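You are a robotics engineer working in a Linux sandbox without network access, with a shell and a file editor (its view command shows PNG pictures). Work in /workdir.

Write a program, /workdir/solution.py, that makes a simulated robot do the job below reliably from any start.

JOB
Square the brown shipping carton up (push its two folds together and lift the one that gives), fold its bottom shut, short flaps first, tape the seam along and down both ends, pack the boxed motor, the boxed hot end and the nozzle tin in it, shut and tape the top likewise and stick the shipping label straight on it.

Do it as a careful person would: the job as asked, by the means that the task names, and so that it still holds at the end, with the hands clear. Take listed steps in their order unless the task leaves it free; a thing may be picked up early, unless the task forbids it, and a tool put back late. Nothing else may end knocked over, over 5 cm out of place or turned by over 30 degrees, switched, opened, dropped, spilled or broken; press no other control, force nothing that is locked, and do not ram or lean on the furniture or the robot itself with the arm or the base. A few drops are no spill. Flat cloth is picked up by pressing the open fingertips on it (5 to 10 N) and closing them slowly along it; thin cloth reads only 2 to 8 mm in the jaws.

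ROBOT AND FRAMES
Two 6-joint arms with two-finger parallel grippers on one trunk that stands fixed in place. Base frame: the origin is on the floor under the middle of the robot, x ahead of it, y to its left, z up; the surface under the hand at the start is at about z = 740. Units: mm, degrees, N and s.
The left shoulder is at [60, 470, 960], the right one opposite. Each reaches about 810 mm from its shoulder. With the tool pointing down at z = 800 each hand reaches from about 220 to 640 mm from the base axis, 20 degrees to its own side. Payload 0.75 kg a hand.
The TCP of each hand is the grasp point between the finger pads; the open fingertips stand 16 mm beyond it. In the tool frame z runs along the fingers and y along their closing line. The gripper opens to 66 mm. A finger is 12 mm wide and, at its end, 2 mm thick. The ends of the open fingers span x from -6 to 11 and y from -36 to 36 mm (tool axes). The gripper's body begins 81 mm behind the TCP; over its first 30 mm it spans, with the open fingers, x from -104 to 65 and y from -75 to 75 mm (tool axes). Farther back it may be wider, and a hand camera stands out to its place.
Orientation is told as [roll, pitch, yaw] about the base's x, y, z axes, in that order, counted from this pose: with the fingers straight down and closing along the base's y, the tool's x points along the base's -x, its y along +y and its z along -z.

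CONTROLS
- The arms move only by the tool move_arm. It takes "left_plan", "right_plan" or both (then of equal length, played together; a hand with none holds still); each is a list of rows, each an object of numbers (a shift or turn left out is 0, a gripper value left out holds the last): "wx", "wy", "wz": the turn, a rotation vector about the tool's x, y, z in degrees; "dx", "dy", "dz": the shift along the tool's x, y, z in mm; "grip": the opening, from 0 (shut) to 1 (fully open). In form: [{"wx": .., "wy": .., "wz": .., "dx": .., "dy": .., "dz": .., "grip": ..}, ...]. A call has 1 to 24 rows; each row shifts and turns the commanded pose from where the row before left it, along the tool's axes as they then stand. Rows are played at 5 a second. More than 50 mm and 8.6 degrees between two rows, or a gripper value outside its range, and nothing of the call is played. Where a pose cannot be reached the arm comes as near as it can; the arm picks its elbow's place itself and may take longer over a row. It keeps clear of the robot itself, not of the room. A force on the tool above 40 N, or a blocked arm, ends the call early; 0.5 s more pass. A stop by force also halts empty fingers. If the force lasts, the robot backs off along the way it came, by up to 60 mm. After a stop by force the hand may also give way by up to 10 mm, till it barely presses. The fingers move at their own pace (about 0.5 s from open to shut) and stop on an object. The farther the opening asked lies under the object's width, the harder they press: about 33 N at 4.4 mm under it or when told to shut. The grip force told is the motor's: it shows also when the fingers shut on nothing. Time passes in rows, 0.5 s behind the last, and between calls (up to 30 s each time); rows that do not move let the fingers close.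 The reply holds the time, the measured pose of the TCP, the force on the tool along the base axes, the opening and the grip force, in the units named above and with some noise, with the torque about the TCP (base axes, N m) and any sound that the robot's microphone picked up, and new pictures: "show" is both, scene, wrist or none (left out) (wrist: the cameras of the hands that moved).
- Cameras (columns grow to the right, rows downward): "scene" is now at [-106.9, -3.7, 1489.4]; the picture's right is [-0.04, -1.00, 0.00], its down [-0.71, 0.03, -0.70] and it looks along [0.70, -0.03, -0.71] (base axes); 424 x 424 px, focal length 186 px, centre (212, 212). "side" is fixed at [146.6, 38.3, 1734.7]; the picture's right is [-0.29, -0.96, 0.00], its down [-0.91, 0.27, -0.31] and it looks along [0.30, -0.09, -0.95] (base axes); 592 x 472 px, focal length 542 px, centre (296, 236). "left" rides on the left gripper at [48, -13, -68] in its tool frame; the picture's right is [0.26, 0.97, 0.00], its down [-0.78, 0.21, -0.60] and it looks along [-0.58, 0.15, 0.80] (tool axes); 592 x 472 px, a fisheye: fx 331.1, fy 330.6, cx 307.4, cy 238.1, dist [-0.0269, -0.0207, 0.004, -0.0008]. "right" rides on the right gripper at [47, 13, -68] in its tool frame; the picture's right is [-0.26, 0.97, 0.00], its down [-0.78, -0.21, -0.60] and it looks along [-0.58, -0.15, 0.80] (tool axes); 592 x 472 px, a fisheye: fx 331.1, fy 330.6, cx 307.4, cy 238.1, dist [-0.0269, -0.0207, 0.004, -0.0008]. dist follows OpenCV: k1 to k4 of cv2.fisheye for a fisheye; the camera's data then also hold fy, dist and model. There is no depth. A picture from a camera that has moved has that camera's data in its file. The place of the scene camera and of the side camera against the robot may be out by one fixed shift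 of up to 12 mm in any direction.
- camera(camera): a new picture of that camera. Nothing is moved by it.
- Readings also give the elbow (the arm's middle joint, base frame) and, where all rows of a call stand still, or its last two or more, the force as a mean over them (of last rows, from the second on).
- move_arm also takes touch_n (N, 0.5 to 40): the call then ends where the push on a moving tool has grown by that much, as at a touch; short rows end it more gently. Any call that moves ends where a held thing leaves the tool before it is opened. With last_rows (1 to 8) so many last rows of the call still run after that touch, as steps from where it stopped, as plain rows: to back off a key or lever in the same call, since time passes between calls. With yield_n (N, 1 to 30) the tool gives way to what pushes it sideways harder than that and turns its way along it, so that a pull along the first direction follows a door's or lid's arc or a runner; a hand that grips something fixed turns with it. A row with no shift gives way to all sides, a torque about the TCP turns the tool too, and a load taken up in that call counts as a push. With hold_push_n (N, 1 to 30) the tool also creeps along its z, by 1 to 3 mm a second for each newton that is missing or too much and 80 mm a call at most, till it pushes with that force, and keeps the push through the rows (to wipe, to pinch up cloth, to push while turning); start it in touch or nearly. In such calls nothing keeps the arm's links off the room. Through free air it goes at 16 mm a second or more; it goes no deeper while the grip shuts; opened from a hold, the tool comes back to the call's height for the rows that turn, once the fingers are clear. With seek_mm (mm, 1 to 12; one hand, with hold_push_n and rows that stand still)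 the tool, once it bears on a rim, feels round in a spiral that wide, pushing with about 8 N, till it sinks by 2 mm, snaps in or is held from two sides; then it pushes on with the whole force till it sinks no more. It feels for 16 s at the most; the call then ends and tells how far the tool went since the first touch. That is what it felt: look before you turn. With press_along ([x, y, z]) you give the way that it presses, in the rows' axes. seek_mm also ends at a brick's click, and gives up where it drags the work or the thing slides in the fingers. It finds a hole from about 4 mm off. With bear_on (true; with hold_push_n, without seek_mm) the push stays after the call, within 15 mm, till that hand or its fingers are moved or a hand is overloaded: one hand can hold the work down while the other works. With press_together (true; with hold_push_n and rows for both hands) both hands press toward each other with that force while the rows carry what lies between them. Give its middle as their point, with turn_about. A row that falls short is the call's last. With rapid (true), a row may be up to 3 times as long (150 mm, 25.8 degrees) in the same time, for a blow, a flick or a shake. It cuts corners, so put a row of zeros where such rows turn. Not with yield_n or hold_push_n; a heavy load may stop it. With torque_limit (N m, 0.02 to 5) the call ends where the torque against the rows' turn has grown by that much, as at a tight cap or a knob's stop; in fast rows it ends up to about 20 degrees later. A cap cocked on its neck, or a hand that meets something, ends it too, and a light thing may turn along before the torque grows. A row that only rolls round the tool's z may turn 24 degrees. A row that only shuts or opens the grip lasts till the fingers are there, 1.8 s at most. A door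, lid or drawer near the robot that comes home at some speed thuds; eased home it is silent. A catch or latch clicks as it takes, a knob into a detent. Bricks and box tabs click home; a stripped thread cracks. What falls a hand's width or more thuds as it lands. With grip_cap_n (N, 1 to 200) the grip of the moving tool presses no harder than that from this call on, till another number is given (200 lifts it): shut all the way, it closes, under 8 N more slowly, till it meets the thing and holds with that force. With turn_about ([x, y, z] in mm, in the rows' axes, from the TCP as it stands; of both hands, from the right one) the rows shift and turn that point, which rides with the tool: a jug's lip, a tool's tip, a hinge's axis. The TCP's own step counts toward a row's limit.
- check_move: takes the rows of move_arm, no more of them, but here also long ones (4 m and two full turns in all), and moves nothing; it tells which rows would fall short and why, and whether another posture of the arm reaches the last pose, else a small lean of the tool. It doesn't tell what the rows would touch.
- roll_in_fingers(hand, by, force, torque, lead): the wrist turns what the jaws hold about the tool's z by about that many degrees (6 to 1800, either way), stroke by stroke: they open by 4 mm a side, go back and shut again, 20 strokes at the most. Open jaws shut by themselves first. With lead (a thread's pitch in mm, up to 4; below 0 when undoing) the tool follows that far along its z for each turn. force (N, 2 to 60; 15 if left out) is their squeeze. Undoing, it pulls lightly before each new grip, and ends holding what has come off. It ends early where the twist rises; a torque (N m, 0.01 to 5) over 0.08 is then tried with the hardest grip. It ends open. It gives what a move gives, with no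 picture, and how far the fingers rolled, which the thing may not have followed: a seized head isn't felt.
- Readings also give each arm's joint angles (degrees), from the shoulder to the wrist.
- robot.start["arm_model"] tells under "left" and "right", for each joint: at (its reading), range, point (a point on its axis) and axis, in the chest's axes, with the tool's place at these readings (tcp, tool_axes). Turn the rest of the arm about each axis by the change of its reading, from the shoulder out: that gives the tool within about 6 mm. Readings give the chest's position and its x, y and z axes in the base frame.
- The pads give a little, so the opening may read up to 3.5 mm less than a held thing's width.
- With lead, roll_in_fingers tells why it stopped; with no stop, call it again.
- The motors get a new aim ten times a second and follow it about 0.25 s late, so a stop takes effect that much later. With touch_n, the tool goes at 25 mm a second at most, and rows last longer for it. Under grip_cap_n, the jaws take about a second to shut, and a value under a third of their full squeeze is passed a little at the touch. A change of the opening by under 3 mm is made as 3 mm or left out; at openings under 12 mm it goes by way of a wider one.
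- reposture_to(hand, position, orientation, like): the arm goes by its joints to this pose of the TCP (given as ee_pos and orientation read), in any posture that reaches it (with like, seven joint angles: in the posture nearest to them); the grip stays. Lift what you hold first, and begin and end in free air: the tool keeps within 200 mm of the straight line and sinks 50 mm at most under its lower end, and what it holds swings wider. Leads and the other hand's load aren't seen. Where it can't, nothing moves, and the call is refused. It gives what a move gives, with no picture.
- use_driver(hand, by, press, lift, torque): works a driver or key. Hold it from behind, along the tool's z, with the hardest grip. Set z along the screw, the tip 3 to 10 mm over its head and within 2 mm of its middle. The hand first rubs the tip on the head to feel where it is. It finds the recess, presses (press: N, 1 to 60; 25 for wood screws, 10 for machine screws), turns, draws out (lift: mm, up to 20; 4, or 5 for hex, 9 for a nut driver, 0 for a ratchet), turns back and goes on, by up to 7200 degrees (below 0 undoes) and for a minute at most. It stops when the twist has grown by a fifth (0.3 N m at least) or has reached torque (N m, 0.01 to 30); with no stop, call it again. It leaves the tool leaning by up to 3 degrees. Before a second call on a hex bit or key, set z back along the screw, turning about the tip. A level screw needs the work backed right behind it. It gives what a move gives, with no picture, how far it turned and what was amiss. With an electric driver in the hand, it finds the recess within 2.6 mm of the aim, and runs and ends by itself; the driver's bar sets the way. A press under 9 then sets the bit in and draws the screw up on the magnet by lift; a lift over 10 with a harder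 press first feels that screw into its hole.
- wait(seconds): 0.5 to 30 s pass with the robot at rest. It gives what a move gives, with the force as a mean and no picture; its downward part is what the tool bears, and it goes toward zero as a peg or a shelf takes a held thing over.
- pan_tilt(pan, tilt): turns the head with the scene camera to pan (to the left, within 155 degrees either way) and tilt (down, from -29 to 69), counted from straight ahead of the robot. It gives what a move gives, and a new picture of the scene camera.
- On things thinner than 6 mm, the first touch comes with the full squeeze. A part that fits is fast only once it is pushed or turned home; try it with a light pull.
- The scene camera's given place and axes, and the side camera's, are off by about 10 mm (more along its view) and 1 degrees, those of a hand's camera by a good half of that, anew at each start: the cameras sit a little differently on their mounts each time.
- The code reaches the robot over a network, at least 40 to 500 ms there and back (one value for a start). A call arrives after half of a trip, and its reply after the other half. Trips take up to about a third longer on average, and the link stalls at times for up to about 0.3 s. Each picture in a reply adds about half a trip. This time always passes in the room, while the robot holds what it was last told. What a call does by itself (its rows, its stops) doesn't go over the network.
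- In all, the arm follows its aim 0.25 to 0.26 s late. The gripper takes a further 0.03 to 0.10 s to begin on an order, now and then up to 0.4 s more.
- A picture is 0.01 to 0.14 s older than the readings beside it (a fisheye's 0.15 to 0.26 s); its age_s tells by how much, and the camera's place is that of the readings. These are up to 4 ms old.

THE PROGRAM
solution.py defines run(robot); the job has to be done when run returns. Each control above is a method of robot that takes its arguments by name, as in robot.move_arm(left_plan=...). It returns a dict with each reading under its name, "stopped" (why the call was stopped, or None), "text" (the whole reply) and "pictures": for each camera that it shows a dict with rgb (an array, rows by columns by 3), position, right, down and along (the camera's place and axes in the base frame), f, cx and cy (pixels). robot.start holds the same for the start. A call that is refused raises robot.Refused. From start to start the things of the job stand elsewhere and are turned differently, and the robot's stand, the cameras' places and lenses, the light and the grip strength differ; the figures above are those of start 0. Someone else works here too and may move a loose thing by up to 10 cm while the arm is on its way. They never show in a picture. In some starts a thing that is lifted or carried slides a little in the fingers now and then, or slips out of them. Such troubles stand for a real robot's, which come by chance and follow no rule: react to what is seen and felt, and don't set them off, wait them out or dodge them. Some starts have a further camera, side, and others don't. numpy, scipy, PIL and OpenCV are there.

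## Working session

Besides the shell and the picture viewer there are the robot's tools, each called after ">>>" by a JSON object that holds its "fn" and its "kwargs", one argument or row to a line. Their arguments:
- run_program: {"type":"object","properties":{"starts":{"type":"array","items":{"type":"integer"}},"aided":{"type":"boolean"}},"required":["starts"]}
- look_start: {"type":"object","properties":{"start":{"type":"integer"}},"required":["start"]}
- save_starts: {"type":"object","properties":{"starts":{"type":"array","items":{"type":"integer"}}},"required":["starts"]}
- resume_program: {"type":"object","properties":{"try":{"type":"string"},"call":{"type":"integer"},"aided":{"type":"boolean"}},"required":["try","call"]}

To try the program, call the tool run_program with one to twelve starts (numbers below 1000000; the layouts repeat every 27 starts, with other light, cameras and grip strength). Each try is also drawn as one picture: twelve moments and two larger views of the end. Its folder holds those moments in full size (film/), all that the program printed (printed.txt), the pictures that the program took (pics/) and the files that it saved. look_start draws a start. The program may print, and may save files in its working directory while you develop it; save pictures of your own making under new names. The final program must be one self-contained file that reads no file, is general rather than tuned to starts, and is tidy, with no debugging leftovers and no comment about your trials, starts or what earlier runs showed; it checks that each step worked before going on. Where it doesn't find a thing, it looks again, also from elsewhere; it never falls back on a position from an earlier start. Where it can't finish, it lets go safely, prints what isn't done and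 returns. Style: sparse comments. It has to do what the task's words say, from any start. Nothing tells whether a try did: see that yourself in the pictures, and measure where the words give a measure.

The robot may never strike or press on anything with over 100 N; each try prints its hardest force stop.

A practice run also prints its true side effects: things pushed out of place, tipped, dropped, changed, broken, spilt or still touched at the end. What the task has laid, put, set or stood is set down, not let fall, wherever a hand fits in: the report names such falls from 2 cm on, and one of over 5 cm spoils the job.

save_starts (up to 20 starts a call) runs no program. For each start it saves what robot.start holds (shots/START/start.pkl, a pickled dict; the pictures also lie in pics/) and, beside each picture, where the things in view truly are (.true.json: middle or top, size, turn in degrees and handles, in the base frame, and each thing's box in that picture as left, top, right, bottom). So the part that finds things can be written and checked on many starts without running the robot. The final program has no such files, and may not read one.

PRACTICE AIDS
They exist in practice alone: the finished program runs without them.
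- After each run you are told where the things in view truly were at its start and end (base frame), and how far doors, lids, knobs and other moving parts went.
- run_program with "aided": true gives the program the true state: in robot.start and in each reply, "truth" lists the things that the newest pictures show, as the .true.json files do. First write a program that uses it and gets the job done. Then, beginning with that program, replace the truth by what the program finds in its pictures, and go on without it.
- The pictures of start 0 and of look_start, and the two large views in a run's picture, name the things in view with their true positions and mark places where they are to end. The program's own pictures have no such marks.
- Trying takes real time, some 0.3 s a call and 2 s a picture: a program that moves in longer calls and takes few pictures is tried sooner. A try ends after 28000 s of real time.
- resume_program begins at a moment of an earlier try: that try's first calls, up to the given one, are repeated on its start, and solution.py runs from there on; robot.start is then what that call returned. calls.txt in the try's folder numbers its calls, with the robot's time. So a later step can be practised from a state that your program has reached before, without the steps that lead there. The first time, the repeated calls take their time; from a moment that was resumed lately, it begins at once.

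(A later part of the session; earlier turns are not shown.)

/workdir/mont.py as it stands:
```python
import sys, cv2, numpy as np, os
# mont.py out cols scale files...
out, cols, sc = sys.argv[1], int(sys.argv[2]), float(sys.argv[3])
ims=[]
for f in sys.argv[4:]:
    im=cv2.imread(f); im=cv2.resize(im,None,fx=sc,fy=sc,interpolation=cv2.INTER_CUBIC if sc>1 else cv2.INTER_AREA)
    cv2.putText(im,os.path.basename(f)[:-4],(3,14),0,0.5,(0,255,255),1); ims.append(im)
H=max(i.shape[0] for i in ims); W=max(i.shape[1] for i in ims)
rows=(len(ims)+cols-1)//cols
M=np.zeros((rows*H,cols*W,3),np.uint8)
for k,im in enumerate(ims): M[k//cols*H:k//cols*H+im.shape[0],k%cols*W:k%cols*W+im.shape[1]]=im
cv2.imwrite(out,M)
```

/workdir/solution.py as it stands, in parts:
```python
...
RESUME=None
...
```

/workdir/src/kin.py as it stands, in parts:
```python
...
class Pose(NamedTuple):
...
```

```bash
cd /workdir && ls . src runs cal && cat build.sh && cat src/kin.py src/cam.py
```

```text
.:
__pycache__
ba.py
build.sh
cal
dev.py
last.sh
mont.py
pics
runs
sfm.py
shots
solution.py
src
start0
t1.py
t10.py
t11.py
t2.py
t3.py
t4.py
t5.py
t6.py
t7.py
t8.py
t9.py
v

cal:

runs:
003_start4
004_start0
005_start0
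006_start0
007_start0
008_start0
009_start0
010_start0
011_start0
012_start0
013_start0
014_start0
014_start1
014_start2
015_start0
016_start0
017_start0
018_start0
019_start0
020_start0
021_start0
022_start0
023_start0
023_start1
023_start5032
024_start0

src:
base0.py
bot1.py
calib.py
cam.py
devrig.py
exp.py
exp_old1.py
kin.py
rig.py
cd /workdir; for f in runs/*/cal_*.pkl; do [ -f $f ] && cp -n $f cal/$(basename $f | cut -c5-); done
(cat src/kin.py src/cam.py src/calib.py src/rig.py; [ -f src/see.py ] && cat src/see.py; [ -f src/job.py ] && cat src/job.py; echo "RESUME=${1:-None}"; cat src/devrig.py src/exp.py) > solution.py; python3 -m py_compile solution.py
import itertools
import time
from typing import NamedTuple

import cv2
import numpy as np
from scipy.optimize import least_squares
from scipy.spatial.distance import cdist
from scipy.spatial.transform import Rotation as Rot

X, Y, Z = np.eye(3)
R0 = np.diag([-1.0, 1.0, -1.0])
HANDS = ('left', 'right')
SIDE = {'left': 1.0, 'right': -1.0}


def A(*v):
    return np.array(v, float)


def norm(v):
    return float(np.linalg.norm(v))


def unit(v):
    return np.asarray(v, float) / norm(v)


def units(v):
    return v / np.linalg.norm(v, axis=-1, keepdims=True)


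def sin(a):
    return np.sin(np.radians(a))


def cos(a):
    return np.cos(np.radians(a))


def atan2(y, x):
    return np.degrees(np.arctan2(y, x))


def wrap(a, period=360.0):
    return (a + period / 2) % period - period / 2


def rot(axis, deg):
    return Rot.from_rotvec(unit(axis) * np.radians(deg)).as_matrix()


def rotvec(R):
    return np.degrees(Rot.from_matrix(R).as_rotvec())


def turned(w):
    return Rot.from_rotvec(np.radians(w)).as_matrix()


def frame(z, x):
    z = unit(z)
    x = unit(x - z * (x @ z))
    return np.column_stack([x, np.cross(z, x), z])


def heading(deg):
    return A(cos(deg), sin(deg), 0)


def aim(azimuth, tilt, roll=0.0):
    """Tool axes: fingers leaning by tilt from straight down toward azimuth, camera underneath at roll 0."""
    return rot(Z, azimuth) @ rot(Y, -tilt) @ R0 @ rot(Z, roll)


class Pose(NamedTuple):
    p: np.ndarray
    R: np.ndarray

    def __add__(self, shift):
        return Pose(self.p + shift, self.R)

    def __sub__(self, shift):
        return Pose(self.p - shift, self.R)

    def about(self, centre, W):
        return Pose(centre + W @ (self.p - centre), W @ self.R)


def tip(p, R):
    """The tool pose that puts the fingertips at p."""
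    return Pose(p - R @ A(2, 0, 16), R)


def joints_for(hand, p, R, flip=False):
    """The six joint angles for a tool pose, or None out of reach."""
    s = SIDE[hand]
    w = p - 199.7 * R[:, 2] - A(60, 470 * s, 960)
    d = norm(w)
    if not 60 < d < 605:
        return None
    az = atan2(w[1], w[0])
    q2 = atan2(norm(w[:2]), w[2]) - np.degrees(np.arccos((305.85 ** 2 + d * d - 9e4) / (611.7 * d))) - 11.23
    q3 = 191.23 - np.degrees(np.arccos((305.85 ** 2 + 9e4 - d * d) / (600 * 305.85)))
    M = (rot(Z, az) @ rot(Y, q2 + q3)).T @ R
    k = -1.0 if flip else 1.0
    q5 = k * np.degrees(np.arccos(np.clip(M[2, 2], -1, 1)))
    q4 = atan2(k * M[1, 2], k * M[0, 2])
    q6 = atan2(k * M[2, 1], -k * M[2, 0])
    return A(-s * az, q2, q3, -s * q4, q5, -s * q6)


def chain(hand, q):
    """Points and axes of the six joints, then the tool's place and axes."""
    s = SIDE[hand]
    R = rot(Z, -s * q[0])
    shoulder, across = A(60, 470 * s, 960), R[:, 1]
    R = R @ rot(Y, q[1])
    elbow = shoulder + R @ A(59.55, 0, 300)
    R = R @ rot(Y, q[2])
    fore = R[:, 2]
    wrist = elbow + 300 * fore
    R = R @ rot(Z, -s * q[3])
    pitch = R[:, 1]
    R = R @ rot(Y, q[4]) @ rot(Z, -s * q[5])
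    points = np.array([shoulder, shoulder, elbow, wrist, wrist, wrist])
    axes = np.array([-s * Z, across, across, -s * fore, pitch, -s * R[:, 2]])
    return points, axes, wrist + 199.7 * R[:, 2], R


class View:
    """A picture with its lens and its place."""

    def __init__(self, pic, position=None, axes=None):
        self.pic = pic
        self.rgb = np.asarray(pic['rgb'])
        self.p = np.array(pic['position'], float) if position is None else position
        self.R = frame(pic['along'], np.array(pic['right'], float)) if axes is None else axes
        self.f = A(pic['f'], pic.get('fy', pic['f']))
        self.c = A(pic['cx'], pic['cy']) - 0.5
        self.dist = pic.get('dist')

    def bend(self, t):
        k, s = self.dist, t * t
        return t * (1 + s * (k[0] + s * (k[1] + s * (k[2] + s * k[3]))))

    def lens(self, q):
        if self.dist is None:
            return q[..., :2] / np.maximum(q[..., 2:], 1e-3) * self.f + self.c
        r = np.hypot(q[..., 0], q[..., 1]) + 1e-9
        return q[..., :2] * (self.bend(np.minimum(np.arctan2(r, q[..., 2]), 1.5)) / r)[..., None] * self.f + self.c

    def unlens(self, px):
        n = (np.asarray(px, float) - self.c) / self.f
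        r = np.hypot(n[..., 0], n[..., 1]) + 1e-9
        t = np.arctan(r)
        if self.dist is not None:
            for _ in range(15):
                t = t + r - self.bend(t)
        return np.concatenate([n * (np.sin(t) / r)[..., None], np.cos(t)[..., None]], -1)

    def project(self, P):
        return self.lens((np.asarray(P, float) - self.p) @ self.R)

    def on_level(self, px, z):
        d = self.unlens(px) @ self.R.T
        return self.p + d * (z - self.p[2]) / d[..., 2:]

    def sample(self, P, image=None):
        px = self.project(P).astype(np.float32)
        return cv2.remap(self.rgb if image is None else image, px[..., 0], px[..., 1], cv2.INTER_LINEAR)
```

```bash
cd /workdir && cat src/calib.py src/rig.py src/devrig.py src/exp.py last.sh
```

```text
# ---------------------------------------------------------------- self-calibration

SHEETS = ((A(200, -650, 765), X, Y, 600, 1400), (A(690, -280, 700), unit(A(92, 0, 133)), Y, 420, 560))


def joint_reading(reply, hand):
    return np.delete(A(*reply[hand + '_joint angles']), 2)


def corrected(view, hand, q, zero, mount):
    """Place and axes of a hand camera, given the joints' zero errors and the mount's error."""
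    p0, R0_ = chain(hand, q)[2:]
    p1, R1 = chain(hand, q + zero)[2:]
    return p1 + R1 @ (R0_.T @ (view.p - p0) + mount[:3]), R1 @ turned(mount[3:]) @ R0_.T @ view.R


def open_view(images):
    """Where a hand camera sees past its own fingers."""
    bright = np.percentile([cv2.GaussianBlur(i.max(2), (0, 0), 0.7) for i in images], 80, axis=0)
    return (bright > 0.5 * np.percentile(bright, 70)).astype(np.uint8) * 255


def features(view, mask):
    """Keypoints of a picture laid flat on the bench and on a slope behind it."""
    sift = cv2.SIFT_create(contrastThreshold=0.012, edgeThreshold=8, enable_precise_upscale=True)
    grey, found = cv2.cvtColor(view.rgb, cv2.COLOR_RGB2GRAY), []
    for origin, a, b, rows, cols in SHEETS:
        P = origin + np.arange(rows)[:, None, None] * a + np.arange(cols)[:, None] * b
        flat, rays = view.sample(P, grey), units(P - view.p)
        seen = (view.sample(P, mask) > 250) & (rays @ view.R[:, 2] > 0.3) & (np.abs(rays @ np.cross(a, b)) > 0.35)
        room = cv2.distanceTransform(seen.astype(np.uint8), cv2.DIST_L2, 3)
        keys = {k.pt: k for k in sift.detect(flat) if 2.5 < k.size < 20 and room[int(k.pt[1]), int(k.pt[0])] > 1.5 * k.size + 5}
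        keys = sorted(keys.values(), key=lambda k: -k.response)[:400]
        if len(keys) < 5:
            found.append(None)
            continue
        for k in keys:
            k.angle = 0
        keys, words = sift.compute(flat, keys)
        places = origin + np.array([k.pt for k in keys]) @ np.array([b, a])
        found.append((places, units(places - view.p) @ view.R, np.sqrt(words / (words.sum(1, keepdims=True) + 1e-9))))
    return found


def matches(found):
    """Rows of: two pictures' numbers and the rays on which they see the same point."""
    rows = []
    for a, b in itertools.combinations(range(len(found)), 2):
        for F, G in zip(found[a], found[b]):
            if F is None or G is None:
                continue
            like = F[2] @ G[2].T * (cdist(F[0], G[0]) < 140)
            j, top = like.argmax(1), np.sort(like, 1)
            ok = (like.argmax(0)[j] == np.arange(len(j))) & (1 - top[:, -1] < 0.55 * (1 - top[:, -2])) & (top[:, -1] > 0.9)
            if ok.sum() >= 5:
                rows.append(np.column_stack([np.tile([a, b], (ok.sum(), 1)), F[1][ok], G[1][j[ok]]])[:60])
    return np.vstack(rows) if rows else np.zeros((0, 8))


def finger_tips(view, mask, p, R):
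    """The camera's rays to the corners of the two open fingertips."""
    tips = []
    for side in (-1, 1):
        ys, xs = np.meshgrid(np.arange(27, 38, 0.1) * side, np.arange(-10, 20, 0.1))
        P = p + np.stack([xs, ys, 0 * xs + 16], -1) @ R.T
        lead = np.where(view.sample(P, mask) < 128, xs - 0.7 * side * ys, -99)
        tips.append(P[lead >= lead.max() - 0.4].mean(0))
    return units(np.array(tips) - view.p) @ view.R


def calibrate(shots, scene, masks):
    """Joint zeros, camera mounts and the scene camera's error that make all pictures agree."""
    found = [features(view, masks[hand]) for hand, _, view in shots]
    rows = matches(found + [features(scene, np.full(scene.rgb.shape[:2], 255, np.uint8))])
    a, b = rows[:, :2].T.astype(int)
    last = {hand: (q, view) for hand, q, view in shots}

    def split(x):
        return dict(zip(HANDS, x[:24].reshape(2, 2, 6)))

    def misses(x):
        arms = split(x)
        poses = [corrected(view, hand, q, *arms[hand]) for hand, q, view in shots]
        p, R = map(np.array, zip(*poses, (scene.p + x[24:27], turned(x[27:]) @ scene.R)))
        da, db = np.einsum('nij,nj->ni', R[a], rows[:, 2:5]), np.einsum('nij,nj->ni', R[b], rows[:, 5:])
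        na, nb = np.cross(da, p[b] - p[a]), np.cross(db, p[b] - p[a])
        out = [331 * (na * db).sum(1) / np.sqrt((na * na + nb * nb).sum(1) + 400)]
        for hand, (q, view) in last.items():
            eye, axes = corrected(view, hand, q, *arms[hand])
            tcp, tool = chain(hand, q + arms[hand][0])[2:]
            eye, d = (eye - tcp) @ tool, tips[hand] @ axes.T @ tool
            out.append((eye + d * (16 - eye[2]) / d[:, 2:])[:, :2].ravel() - A(6.8, -33.5, 6.8, 33.5))
        return np.concatenate(out)

    spread = A(*[2, 1, 1, 3, 3, 3, 6, 6, 6, 1.5, 1.5, 1.5] * 2, 15, 15, 15, 1.5, 1.5, 1.5)
    x = np.zeros(30)
    for scale in (30, 30, 15, 15, 8, 8, 4, 4, 2, 2, 1, 1, 1, 0.7, 0.7, 0.7):
        tips = {hand: finger_tips(View(view.pic, *corrected(view, hand, q, *split(x)[hand])), masks[hand],
                                  *chain(hand, q + split(x)[hand][0])[2:]) for hand, (q, view) in last.items()}
        r = misses(x)
        weight = 1 / (3 * scale * (1 + (r / scale) ** 2))
        weight[-8:] = 3 if scale < 3 else 0
        J = np.column_stack([(misses(x + 1e-3 * e) - r) * 1e3 * weight for e in np.eye(30)])
        x = x - np.linalg.solve(J.T @ J + np.diag(spread ** -2), J.T @ (r * weight) + x / spread ** 2)
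    return split(x), x[24:], int((np.abs(r) < 1).sum())


# ---------------------------------------------------------------- moving and looking

HOME = A(15, -25, 115, 0, 80, 10)
SURVEY = ((15, -25, 115, 0, 80, 10), (0, 35, 80, 70, 110, -30), (0, 15, 135, 100, 95, -65), (25, -20, 135, 80, 35, -120),
          (45, 20, 60, -30, 90, -105), (70, 5, 130, -105, 55, -135), (60, -10, 125, -105, 35, -10), (65, 10, 125, -80, 50, 100),
          (35, 25, 45, 25, 100, 35), (-5, 20, 90, 45, 50, 140), (-5, 5, 125, 100, 35, 70))
LOW, HIGH = A(-170, -100, 15, -168, -100, -169), A(170, 69, 175, 168, 124, 169)


class Trouble(Exception):
    """A step that did not work."""


def solve(hand, pose):
    q = joints_for(hand, *pose)
    return q if q is not None and (LOW < q).all() and (q < HIGH).all() else None


def lag(hand, q, way):
    """How far the joints trail their command under gravity and friction."""
    points, axes, p, R = chain(hand, q)
    lever = (axes * np.cross(p - 90 * R[:, 2] - points, -Z)).sum(1) / 1000
    return way * (A(0.15, 0.3, 0.5, 0.32, 0.25, 0.3) + A(0, 0.6, 0, 0, 0, 0) * lever) - A(0, 1.7, 0.5, 5, 6, 0) * lever


class Rig:
    def __init__(self, robot):
        self.robot, self.reply = robot, robot.start
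        self.zero, self.mount, self.way, self.trim = ({h: np.zeros(6) for h in HANDS} for _ in range(4))
        self.scene_error, self.masks = np.zeros(6), {}
        self.sent = {h: self.reading(h) for h in HANDS}
        self.goal = {h: self.joints(h) for h in HANDS}

    def reading(self, hand):
        R = Rot.from_euler('xyz', self.reply[hand + '_orientation'], degrees=True).as_matrix() @ R0
        return Pose(A(*self.reply[hand + '_ee_pos']), R)

    def joints(self, hand):
        return joint_reading(self.reply, hand) + self.zero[hand]

    def pose(self, hand):
        return Pose(*chain(hand, self.joints(hand))[2:])

    def aimed(self, hand):
        return Pose(*chain(hand, self.goal[hand])[2:])

    def width(self, hand):
        return self.reply[hand + '_gripper_width']

    def play(self, paths, grip=None, show=None, **options):
        """Sends both hands' joint paths as rows; False if a call was stopped."""
        rows = {h: [] for h in paths}
        for qs in zip(*paths.values()):
            ends = {}
            for h, q in zip(paths, qs):
                self.way[h] = np.clip(self.way[h] + (q - self.goal[h]) / 0.15, -1, 1)
                self.goal[h] = q
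                p, R = chain(h, q - self.zero[h] + self.trim[h] + lag(h, q, self.way[h]))[2:]
                ends[h] = p - self.sent[h].p, rotvec(self.sent[h].R.T @ R)
            n = int(max(max(norm(d) / 49, norm(w) / 8.5) for d, w in ends.values())) + 1
            for h, (d, w) in ends.items():
                for _ in range(n):
                    p, R = self.sent[h]
                    row = dict(zip(('dx', 'dy', 'dz', 'wx', 'wy', 'wz'), map(float, np.append(d @ R, w) / n)))
                    rows[h].append(row if grip is None else dict(row, grip=float(grip)))
                    self.sent[h] = Pose(p + d / n, R @ turned(w / n))
        count = len(rows[next(iter(rows))])
        for i in range(0, count, 24):
            if show and i + 24 >= count:
                options['show'] = show
            self.reply = self.robot.move_arm(**{h + '_plan': r[i:i + 24] for h, r in rows.items()}, **options)
            if self.reply['stopped']:
                for h in paths:
                    self.sent[h], self.goal[h] = self.reading(h), self.joints(h)
                return False
        return True

    def go(self, speed=35, swing=False, rest=0, **options):
        """Moves the hands named left and right through a pose or a list of poses, on straight lines or by their joints."""
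        routes = {h: options.pop(h) for h in HANDS if h in options}
        routes = {h: [r] if isinstance(r, Pose) else r for h, r in routes.items()}
        paths = {h: [self.goal[h]] for h in routes}
        for poses in zip(*routes.values()):
            legs = {h: self.leg(h, paths[h][-1], pose, swing) for h, pose in zip(routes, poses)}
            n = 1
            for h, leg in legs.items():
                marks = [chain(h, leg(t))[2:] for t in np.linspace(0, 1, 5)]
                for (p0, Ra), (p1, Rb) in zip(marks, marks[1:]):
                    n = max(n, int(4 * max(norm(p1 - p0), 5.5 * norm(rotvec(Ra.T @ Rb))) / speed) + 1)
            for h, leg in legs.items():
                paths[h] += [leg(i / n) for i in range(1, n + 1)]
        if swing:
            self.trim.update({h: np.zeros(6) for h in routes})
        return self.play({h: path[1:] + path[-1:] * rest for h, path in paths.items()}, **options)

    def leg(self, hand, q0, pose, swing):
        def reach(target):
            q = solve(hand, target)
            if q is None:
                raise Trouble(f'the {hand} hand cannot reach {target.p.round()}')
            return q

        if swing:
            q1 = reach(pose)
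            return lambda t: q0 + (q1 - q0) * t
        p, R = chain(hand, q0)[2:]
        w = rotvec(R.T @ pose.R)
        return lambda t: reach(Pose(p + (pose.p - p) * t, R @ turned(w * t))) if t else q0

    def move(self, hand, *poses, **options):
        return self.go(**{hand: list(poses)}, **options)

    def settle(self, *hands, within=1.5):
        """Trims the command until the free hands are where they were sent."""
        for _ in range(3):
            off = [h for h in hands if norm(self.pose(h).p - self.aimed(h).p) > within]
            if not off:
                break
            for h in off:
                miss = self.goal[h] - self.joints(h)
                miss[np.abs(miss) < 0.12] = 0
                self.trim[h] = np.clip(self.trim[h] + miss * (miss * self.way[h] >= 0), -2, 2)
                self.way[h] = np.where(miss == 0, self.way[h], np.sign(miss))
            self.play({h: [self.goal[h]] for h in off})

    def grip(self, hand, opening, **options):
        return self.play({hand: [self.goal[hand]] * 3}, grip=opening, **options)

    def park(self, *hands, **options):
        return self.go(**{h: Pose(*chain(h, HOME)[2:]) for h in hands}, swing=True, **options)

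    def look(self, camera):
        view = View(self.robot.camera(camera=camera)['pictures'][camera])
        if camera not in HANDS:
            return View(view.pic, view.p + self.scene_error[:3], turned(self.scene_error[3:]) @ view.R)
        return View(view.pic, *corrected(view, camera, joint_reading(self.reply, camera), self.zero[camera], self.mount[camera]))

    def take_command(self):
        start = self.reply
        for h in HANDS:
            self.reply = self.robot.reposture_to(hand=h, position=start[h + '_ee_pos'], orientation=start[h + '_orientation'],
                                                 like=start[h + '_joint angles'])

    def survey(self):
        """Looks at the bench from many postures and learns from that where the hands and cameras truly are."""
        shots = []
        for q in SURVEY:
            self.go(**{h: Pose(*chain(h, q)[2:]) for h in HANDS}, swing=True, speed=42, rest=2, grip=1, show='wrist')
            shots += [(h, joint_reading(self.reply, h), View(self.reply['pictures'][h])) for h in HANDS]
        self.masks = {h: open_view([view.rgb for hand, _, view in shots if hand == h]) for h in HANDS}
        arms, self.scene_error, agreeing = calibrate(shots, self.look('scene'), self.masks)
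        if agreeing < 500:
            raise Trouble('the cameras could not be calibrated')
        for h, (zero, mount) in arms.items():
            self.zero[h], self.mount[h], self.goal[h] = zero, mount, self.goal[h] + zero


import pickle, os
np.set_printoptions(precision=2,suppress=True,linewidth=150)
class Counter:
    def __init__(s, robot): s.r=robot; s.n=0; s.start=robot.start; s.Refused=robot.Refused; s.truth=robot.start.get('truth',[]); s.T={}
    def __getattr__(s, k):
        f=getattr(s.r,k)
        def g(**kw):
            r=f(**kw); s.n+=1
            if 'truth' in r: s.truth=r['truth']
            if r.get('stopped'): print('STOP',s.n,r['stopped'][:80])
            return r
        return g
def dev(robot, cls=None):
    c=Counter(robot); b=(cls or Rig).__new__(cls or Rig)
    if RESUME:
        st=pickle.load(open(f'/workdir/runs/{RESUME[0]}/mark_{RESUME[1]}.pkl','rb')); b.__dict__.update(st); b.robot=c; c.n=RESUME[1]
        return b
    b.__init__(c); b.take_command()
    f='/workdir/cal/%d_%d.pkl'%tuple(np.round(robot.start['pictures']['scene']['f']*A(10,0)+A(0,robot.start['head pan, tilt'][1]*10)))
    if os.path.exists(f):
        b.zero,b.mount,b.scene_error,b.masks=pickle.load(open(f,'rb'))
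        for h in HANDS: b.goal[h]=b.goal[h]+b.zero[h]
    else:
        b.survey(); pickle.dump((b.zero,b.mount,b.scene_error,b.masks),open('cal_'+os.path.basename(f),'wb'))
    b.park(*HANDS)
    return b
def mark(b,name):
    print('MARK',name,b.robot.n)
    d={k:v for k,v in b.__dict__.items() if k!='robot'}; d['reply']={k:v for k,v in b.reply.items() if k!='pictures'}
    pickle.dump(d,open(f'mark_{b.robot.n}.pkl','wb'))
def truth(b):
    return {t['name'].replace('brown shipping carton', 'c').replace(' flap', ''): t for t in b.robot.truth}
def fmt(v,d=0): return '['+' '.join(f'{x:.{d}f}' for x in v)+']'
def rep(b,*hands):
    for h in hands or HANDS:
        p,R=b.pose(h); a=b.aimed(h)
        print(f"#{b.robot.n} {h[0]} at{fmt(p)} e{fmt(p-a.p)}{fmt(rotvec(R@a.R.T))} F{fmt(b.reply[h+'_contact_force'])} q{fmt(b.joints(h))} w{b.width(h)}")
def carton(b):
    T = truth(b)
    a = next(T[n]['now'] if n!='c back wall' else 180-T[n]['now'] for n in ('c left wall','c right wall','c back wall') if n in T)
    h = -unit(next(T[n]['axis'] for n in ('c left wall','c back wall') if n in T))
    l = unit(next(k*A(*T[n]['axis']) for n,k in (('c front top',1),('c back bottom',1),('c front bottom',-1),('c back top',-1)) if n in T))
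    w = np.cross(l,h); s=l*cos(a)+w*sin(a)
    c = A(*T['c']['centre']) + 73.5*s if 'c' in T else A(*T['c back wall']['centre'])-73.5*s
    if 'c' in T and 'c back wall' in T: c=(A(*T['c']['centre'])+T['c back wall']['centre'])/2
    return c,l,w,h,a
def st(b,tag='',*names):
    T = truth(b)
    o = ' '.join(f"{''.join(w[0] for w in n.split()[1:])}={t['now']:.0f}" for n, t in sorted(T.items()) if 'now' in t and abs(t['now'])>1.5 and 'wall' not in n)
    try:
        c,l,w,h,a=carton(b); o+=f" a={a:.0f} c{fmt(c)} l{atan2(l[1],l[0]):.0f}/{l[2]*57:.0f} hz{h[2]:.2f}"
    except Exception: o+=' ?'
    for n in names:
        if n in T: o += f" | {n[-6:]} {fmt(T[n].get('centre', T[n].get('top')))} y{T[n].get('yaw')} t{T[n].get('tilt')}"
    print(' T',tag,o)
def run(robot):
    b=dev(robot); b.look('scene'); b.look('side'); mark(b,'home')
    T = truth(b); yaw = T['c inside']['yaw']
    u = heading(yaw); v = heading(yaw+90)
    c = A(*T['c inside']['top']) + 44.5*v; c[2]=740
    Lf = c - 110*u; Rf = c + 260*u
    RL = aim(yaw, 15); RR = aim(yaw+180, 25)
    b.go(left=tip(Lf-18*u+90*Z,RL), right=tip(Rf+18*u+100*Z,RR), swing=True); rep(b)
    b.go(left=tip(Lf-18*u+20*Z,RL), right=tip(Rf+18*u+20*Z,RR)); rep(b); b.settle(*HANDS); rep(b)
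    b.go(left=tip(Lf-14*u-3*Z,RL), right=tip(Rf+14*u-3*Z,RR),speed=10); rep(b)
    for k in (4,10,16):
        b.go(left=tip(Lf+k*u+0*Z,RL), right=tip(Rf-k*u+0*Z,RR),speed=8); st(b,k)
    rep(b); mark(b,'pressed')
    for h in HANDS:
      for tilt in (90,78):
        o=[]
        for x in (300,360,420):
          for z in (880,865,850,835,820):
            P=Pose(A(x,0,z),aim(0,tilt,-90*SIDE[h]))
            if solve(h,P) is None: P=Pose(A(x,0,z),aim(0,tilt,90*SIDE[h]))
            q0=b.goal[h]; q1=solve(h,P+100*Z); cur=b.sent[h]; rows=[]
            for N in [cur+150*Z,P+100*Z,P]:
                rows.append(dict(zip(('dx','dy','dz','wx','wy','wz'),map(float,np.append((N.p-cur.p)@cur.R,rotvec(cur.R.T@N.R)))))); cur=N
            t=robot.check_move(**{h+'_plan':rows})['text']
            if 'short' in t: break
          o.append((x,z))
        print(h,tilt,o,t[:150])
D=$(ls -d /workdir/runs/* | tail -1); echo $D; sed 's/\.0\b//g' $D/printed.txt | grep -v '^ *$' | cut -c1-${W:-150} | tail -${N:-70}; python3 /workdir/mont.py /workdir/v/a.jpg ${C:-3} ${S:-1} $(ls $D/pics/*.png | grep -v 000_ | tail -${P:-9})
```

```bash
cd /workdir && python3 - <<'E'
s=open('src/devrig.py').read()
s=s.replace("b.__dict__.update(st); b.robot=c; c.n=RESUME[1]","b.__dict__.update(st); b.robot=c; c.n=RESUME[1]\n        b.sent={h:Pose(*v) for h,v in b.sent.items()}")
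s=s.replace("    pickle.dump(d,open(f'mark_","    d['sent']={h:tuple(v) for h,v in b.sent.items()}\n    pickle.dump(d,open(f'mark_")
open('src/devrig.py','w').write(s)
E
sh build.sh; ls cal; cat start0/pics/000_scene.json | head -50; ls start0 start0/pics
```

```text
1859_452.pkl
{"position": [-106.9, -3.7, 1489.4], "right": [-0.037, -0.9993, 0.0], "down": [-0.7097, 0.0263, -0.7041], "along": [0.7036, -0.026, -0.7101], "f": 185.9, "cx": 212.0, "cy": 212.0, "age_s": 0.043}start0:
pics

start0/pics:
000_left.json
000_left.png
000_right.json
000_right.png
000_scene.json
000_scene.png
000_side.json
000_side.png
```

View /workdir/start0/pics/000_side.png

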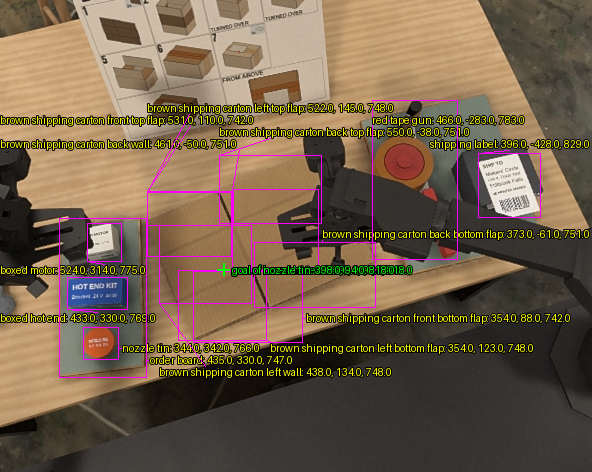

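>>> {"fn": "run_program", "kwargs": {
  "starts": [0],
  "aided": true
}}

```text
start 0: the program ran to its end; ended at 17 s after 26 calls; force stops 1, the hardest at 40 N; side effects: carton is still touched; carton left is still touched; picture: runs/025_start0/film.png
truly, at the start (base frame, mm): brown shipping carton middle [442.0, 99.0, 742.0], turned -83.0 degrees; boxed motor middle [524.0, 314.0, 775.0], turned -95.0 degrees; brown shipping carton inside top [398.0, 94.0, 818.0], turned -83.0 degrees; boxed hot end middle [433.0, 330.0, 769.0], turned -104.0 degrees; nozzle tin middle [344.0, 342.0, 766.0], turned -100.0 degrees; shipping label middle [396.0, -428.0, 829.0], turned -93.0 degrees; brown shipping carton back bottom flap middle [373.0, -61.0, 751.0], turned to 0.0 degrees (shut 90.0, open 0.0); brown shipping carton back wall middle [461.0, -50.0, 751.0], turned to 178.0 degrees (shut 90.0, open 0.0); brown shipping carton front bottom flap middle [354.0, 88.0, 742.0], turned to 0.0 degrees (shut 90.0, open 0.0); brown shipping carton left bottom flap middle [354.0, 123.0, 748.0], turned to 0.0 degrees (shut 90.0, open 0.0); brown shipping carton back top flap middle [550.0, -38.0, 751.0], turned to 0.0 degrees (shut 90.0, open 0.0); red tape gun middle [466.0, -283.0, 783.0], turned -1.0 degrees; order board middle [435.0, 330.0, 747.0], turned -100.0 degrees; brown shipping carton left wall middle [438.0, 134.0, 748.0], turned to 2.0 degrees (shut 90.0, open 0.0); brown shipping carton front top flap middle [531.0, 110.0, 742.0], turned to 0.0 degrees (shut 90.0, open 0.0); brown shipping carton left top flap middle [522.0, 145.0, 748.0], turned to 0.0 degrees (shut 90.0, open 0.0)
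truly, at the end (base frame, mm): brown shipping carton middle [446.0, 92.0, 742.0], turned -84.0 degrees; boxed motor middle [524.0, 314.0, 775.0], turned -95.0 degrees; brown shipping carton inside top [401.0, 87.0, 818.0], turned -84.0 degrees; boxed hot end middle [433.0, 330.0, 769.0], turned -104.0 degrees; nozzle tin middle [344.0, 342.0, 766.0], turned -100.0 degrees; shipping label middle [396.0, -428.0, 829.0], turned -93.0 degrees; brown shipping carton left wall middle [442.0, 127.0, 748.0], turned to 2.0 degrees (shut 90.0, open 0.0); brown shipping carton right wall middle [466.0, -92.0, 744.0], turned to 2.0 degrees (shut 90.0, open 0.0); red tape gun middle [463.0, -283.0, 783.0], turned -4.0 degrees; brown shipping carton left top flap middle [526.0, 136.0, 748.0], turned to 0.0 degrees (shut 90.0, open 0.0); brown shipping carton back wall middle [462.0, -57.0, 751.0], turned to 178.0 degrees (shut 90.0, open 0.0); order board middle [435.0, 330.0, 747.0], turned -100.0 degrees; brown shipping carton right bottom flap middle [382.0, -102.0, 744.0], turned to -0.0 degrees (shut 90.0, open 0.0); brown shipping carton left bottom flap middle [357.0, 117.0, 748.0], turned to 0.0 degrees (shut 90.0, open 0.0); brown shipping carton front top flap middle [534.0, 102.0, 742.0], turned to 0.0 degrees (shut 90.0, open 0.0); brown shipping carton back top flap middle [551.0, -47.0, 751.0], turned to 0.0 degrees (shut 90.0, open 0.0)
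truly, parts that move: brown shipping carton back bottom flap turns from 90 (shut) to 0 (open) degrees: 0 at the start, 0 to 0 on the way, 0 at the end; brown shipping carton back wall turns from 90 (shut) to 0 (open) degrees: 178 at the start, 178 to 178 on the way, 178 at the end; brown shipping carton front bottom flap turns from 90 (shut) to 0 (open) degrees: 0 at the start, 0 to 0 on the way, 0 at the end; brown shipping carton left bottom flap turns from 90 (shut) to 0 (open) degrees: 0 at the start, 0 to 0 on the way, 0 at the end; brown shipping carton back top flap turns from 90 (shut) to 0 (open) degrees: 0 at the start, 0 to 0 on the way, 0 at the end; brown shipping carton left wall turns from 90 (shut) to 0 (open) degrees: 2 at the start, 2 to 2 on the way, 2 at the end; brown shipping carton front top flap turns from 90 (shut) to 0 (open) degrees: 0 at the start, 0 to 0 on the way, 0 at the end; brown shipping carton left top flap turns from 90 (shut) to 0 (open) degrees: 0 at the start, 0 to 0 on the way, 0 at the end
MARK home 5
#6 l at[424 230 845] e[-2 1 -1][0 0 -0] F[-6 4 2] q[28 21 105 17 46 -66] w66.1
#6 r at[475 -182 855] e[-2 -0 -0][-0 0 0] F[-7 -4 2] q[26 32 87 29 56 -87] w66.1
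#7 l at[422 230 774] e[-4 1 -1][-0 0 -0] F[2 -1 3] q[28 30 108 22 36 -72] w66.1
#7 r at[474 -174 779] e[-2 7 4][1 -1 2] F[-1 2 7] q[26 41 88 34 47 -95] w66.1
#10 l at[426 228 776] e[-0 -1 -0][-0 0 -0] F[-3 0 -4] q[28 30 107 21 36 -72] w66.1
#10 r at[473 -175 777] e[-3 7 1][0 -1 2] F[9 13 9] q[27 41 88 33 47 -95] w66.1
#11 l at[429 226 762] e[2 1 9][-0 -0 -0] F[-15 12 28] q[28 33 106 23 34 -73] w65.8
#11 r at[482 -170 775] e[6 7 23][1 -1 -2] F[-12 -1 31] q[26 42 88 35 45 -93] w65.5
 T 4  a=2 c[453 22 746] l-83/0 hz-0.00
 T 10  a=2 c[454 18 746] l-84/0 hz-0.00
STOP 14 stopped in row 1 (right hand): the force on the tool passed its limit at 40 N (t
 T 16  a=2 c[454 18 746] l-84/0 hz-0.00
#14 l at[443 214 763] e[0 0 0][0 0 0] F[-2 3 6] q[29 35 101 19 36 -68] w66.1
#14 r at[487 -169 773] e[0 0 0][0 0 0] F[-5 -2 4] q[27 43 85 33 46 -86] w66.1
MARK pressed 14
left 90 [(300, 880), (360, 880), (420, 880)] left hand would fall short: row 2, 3 (row 2: joint 4 at its end (1 is at the shoulder); short by 104.0 mm and 75.0 degrees; another posture of the arm
left 78 [(300, 880), (360, 880), (420, 880)] left hand would fall short: row 2, 3 (row 2: joint 4 at its end (1 is at the shoulder); short by 108.0 mm and 79.0 degrees; another posture of the arm
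right 90 [(300, 880), (360, 880), (420, 880)] right hand would fall short: row 2, 3 (row 2: joint 4 at its end (1 is at the shoulder); short by 83.0 mm and 67.0 degrees; another posture of the arm
right 78 [(300, 880), (360, 880), (420, 880)] right hand would fall short: row 2, 3 (row 2: joint 4 at its end (1 is at the shoulder); short by 87.0 mm and 71.0 degrees; another posture of the arm
```

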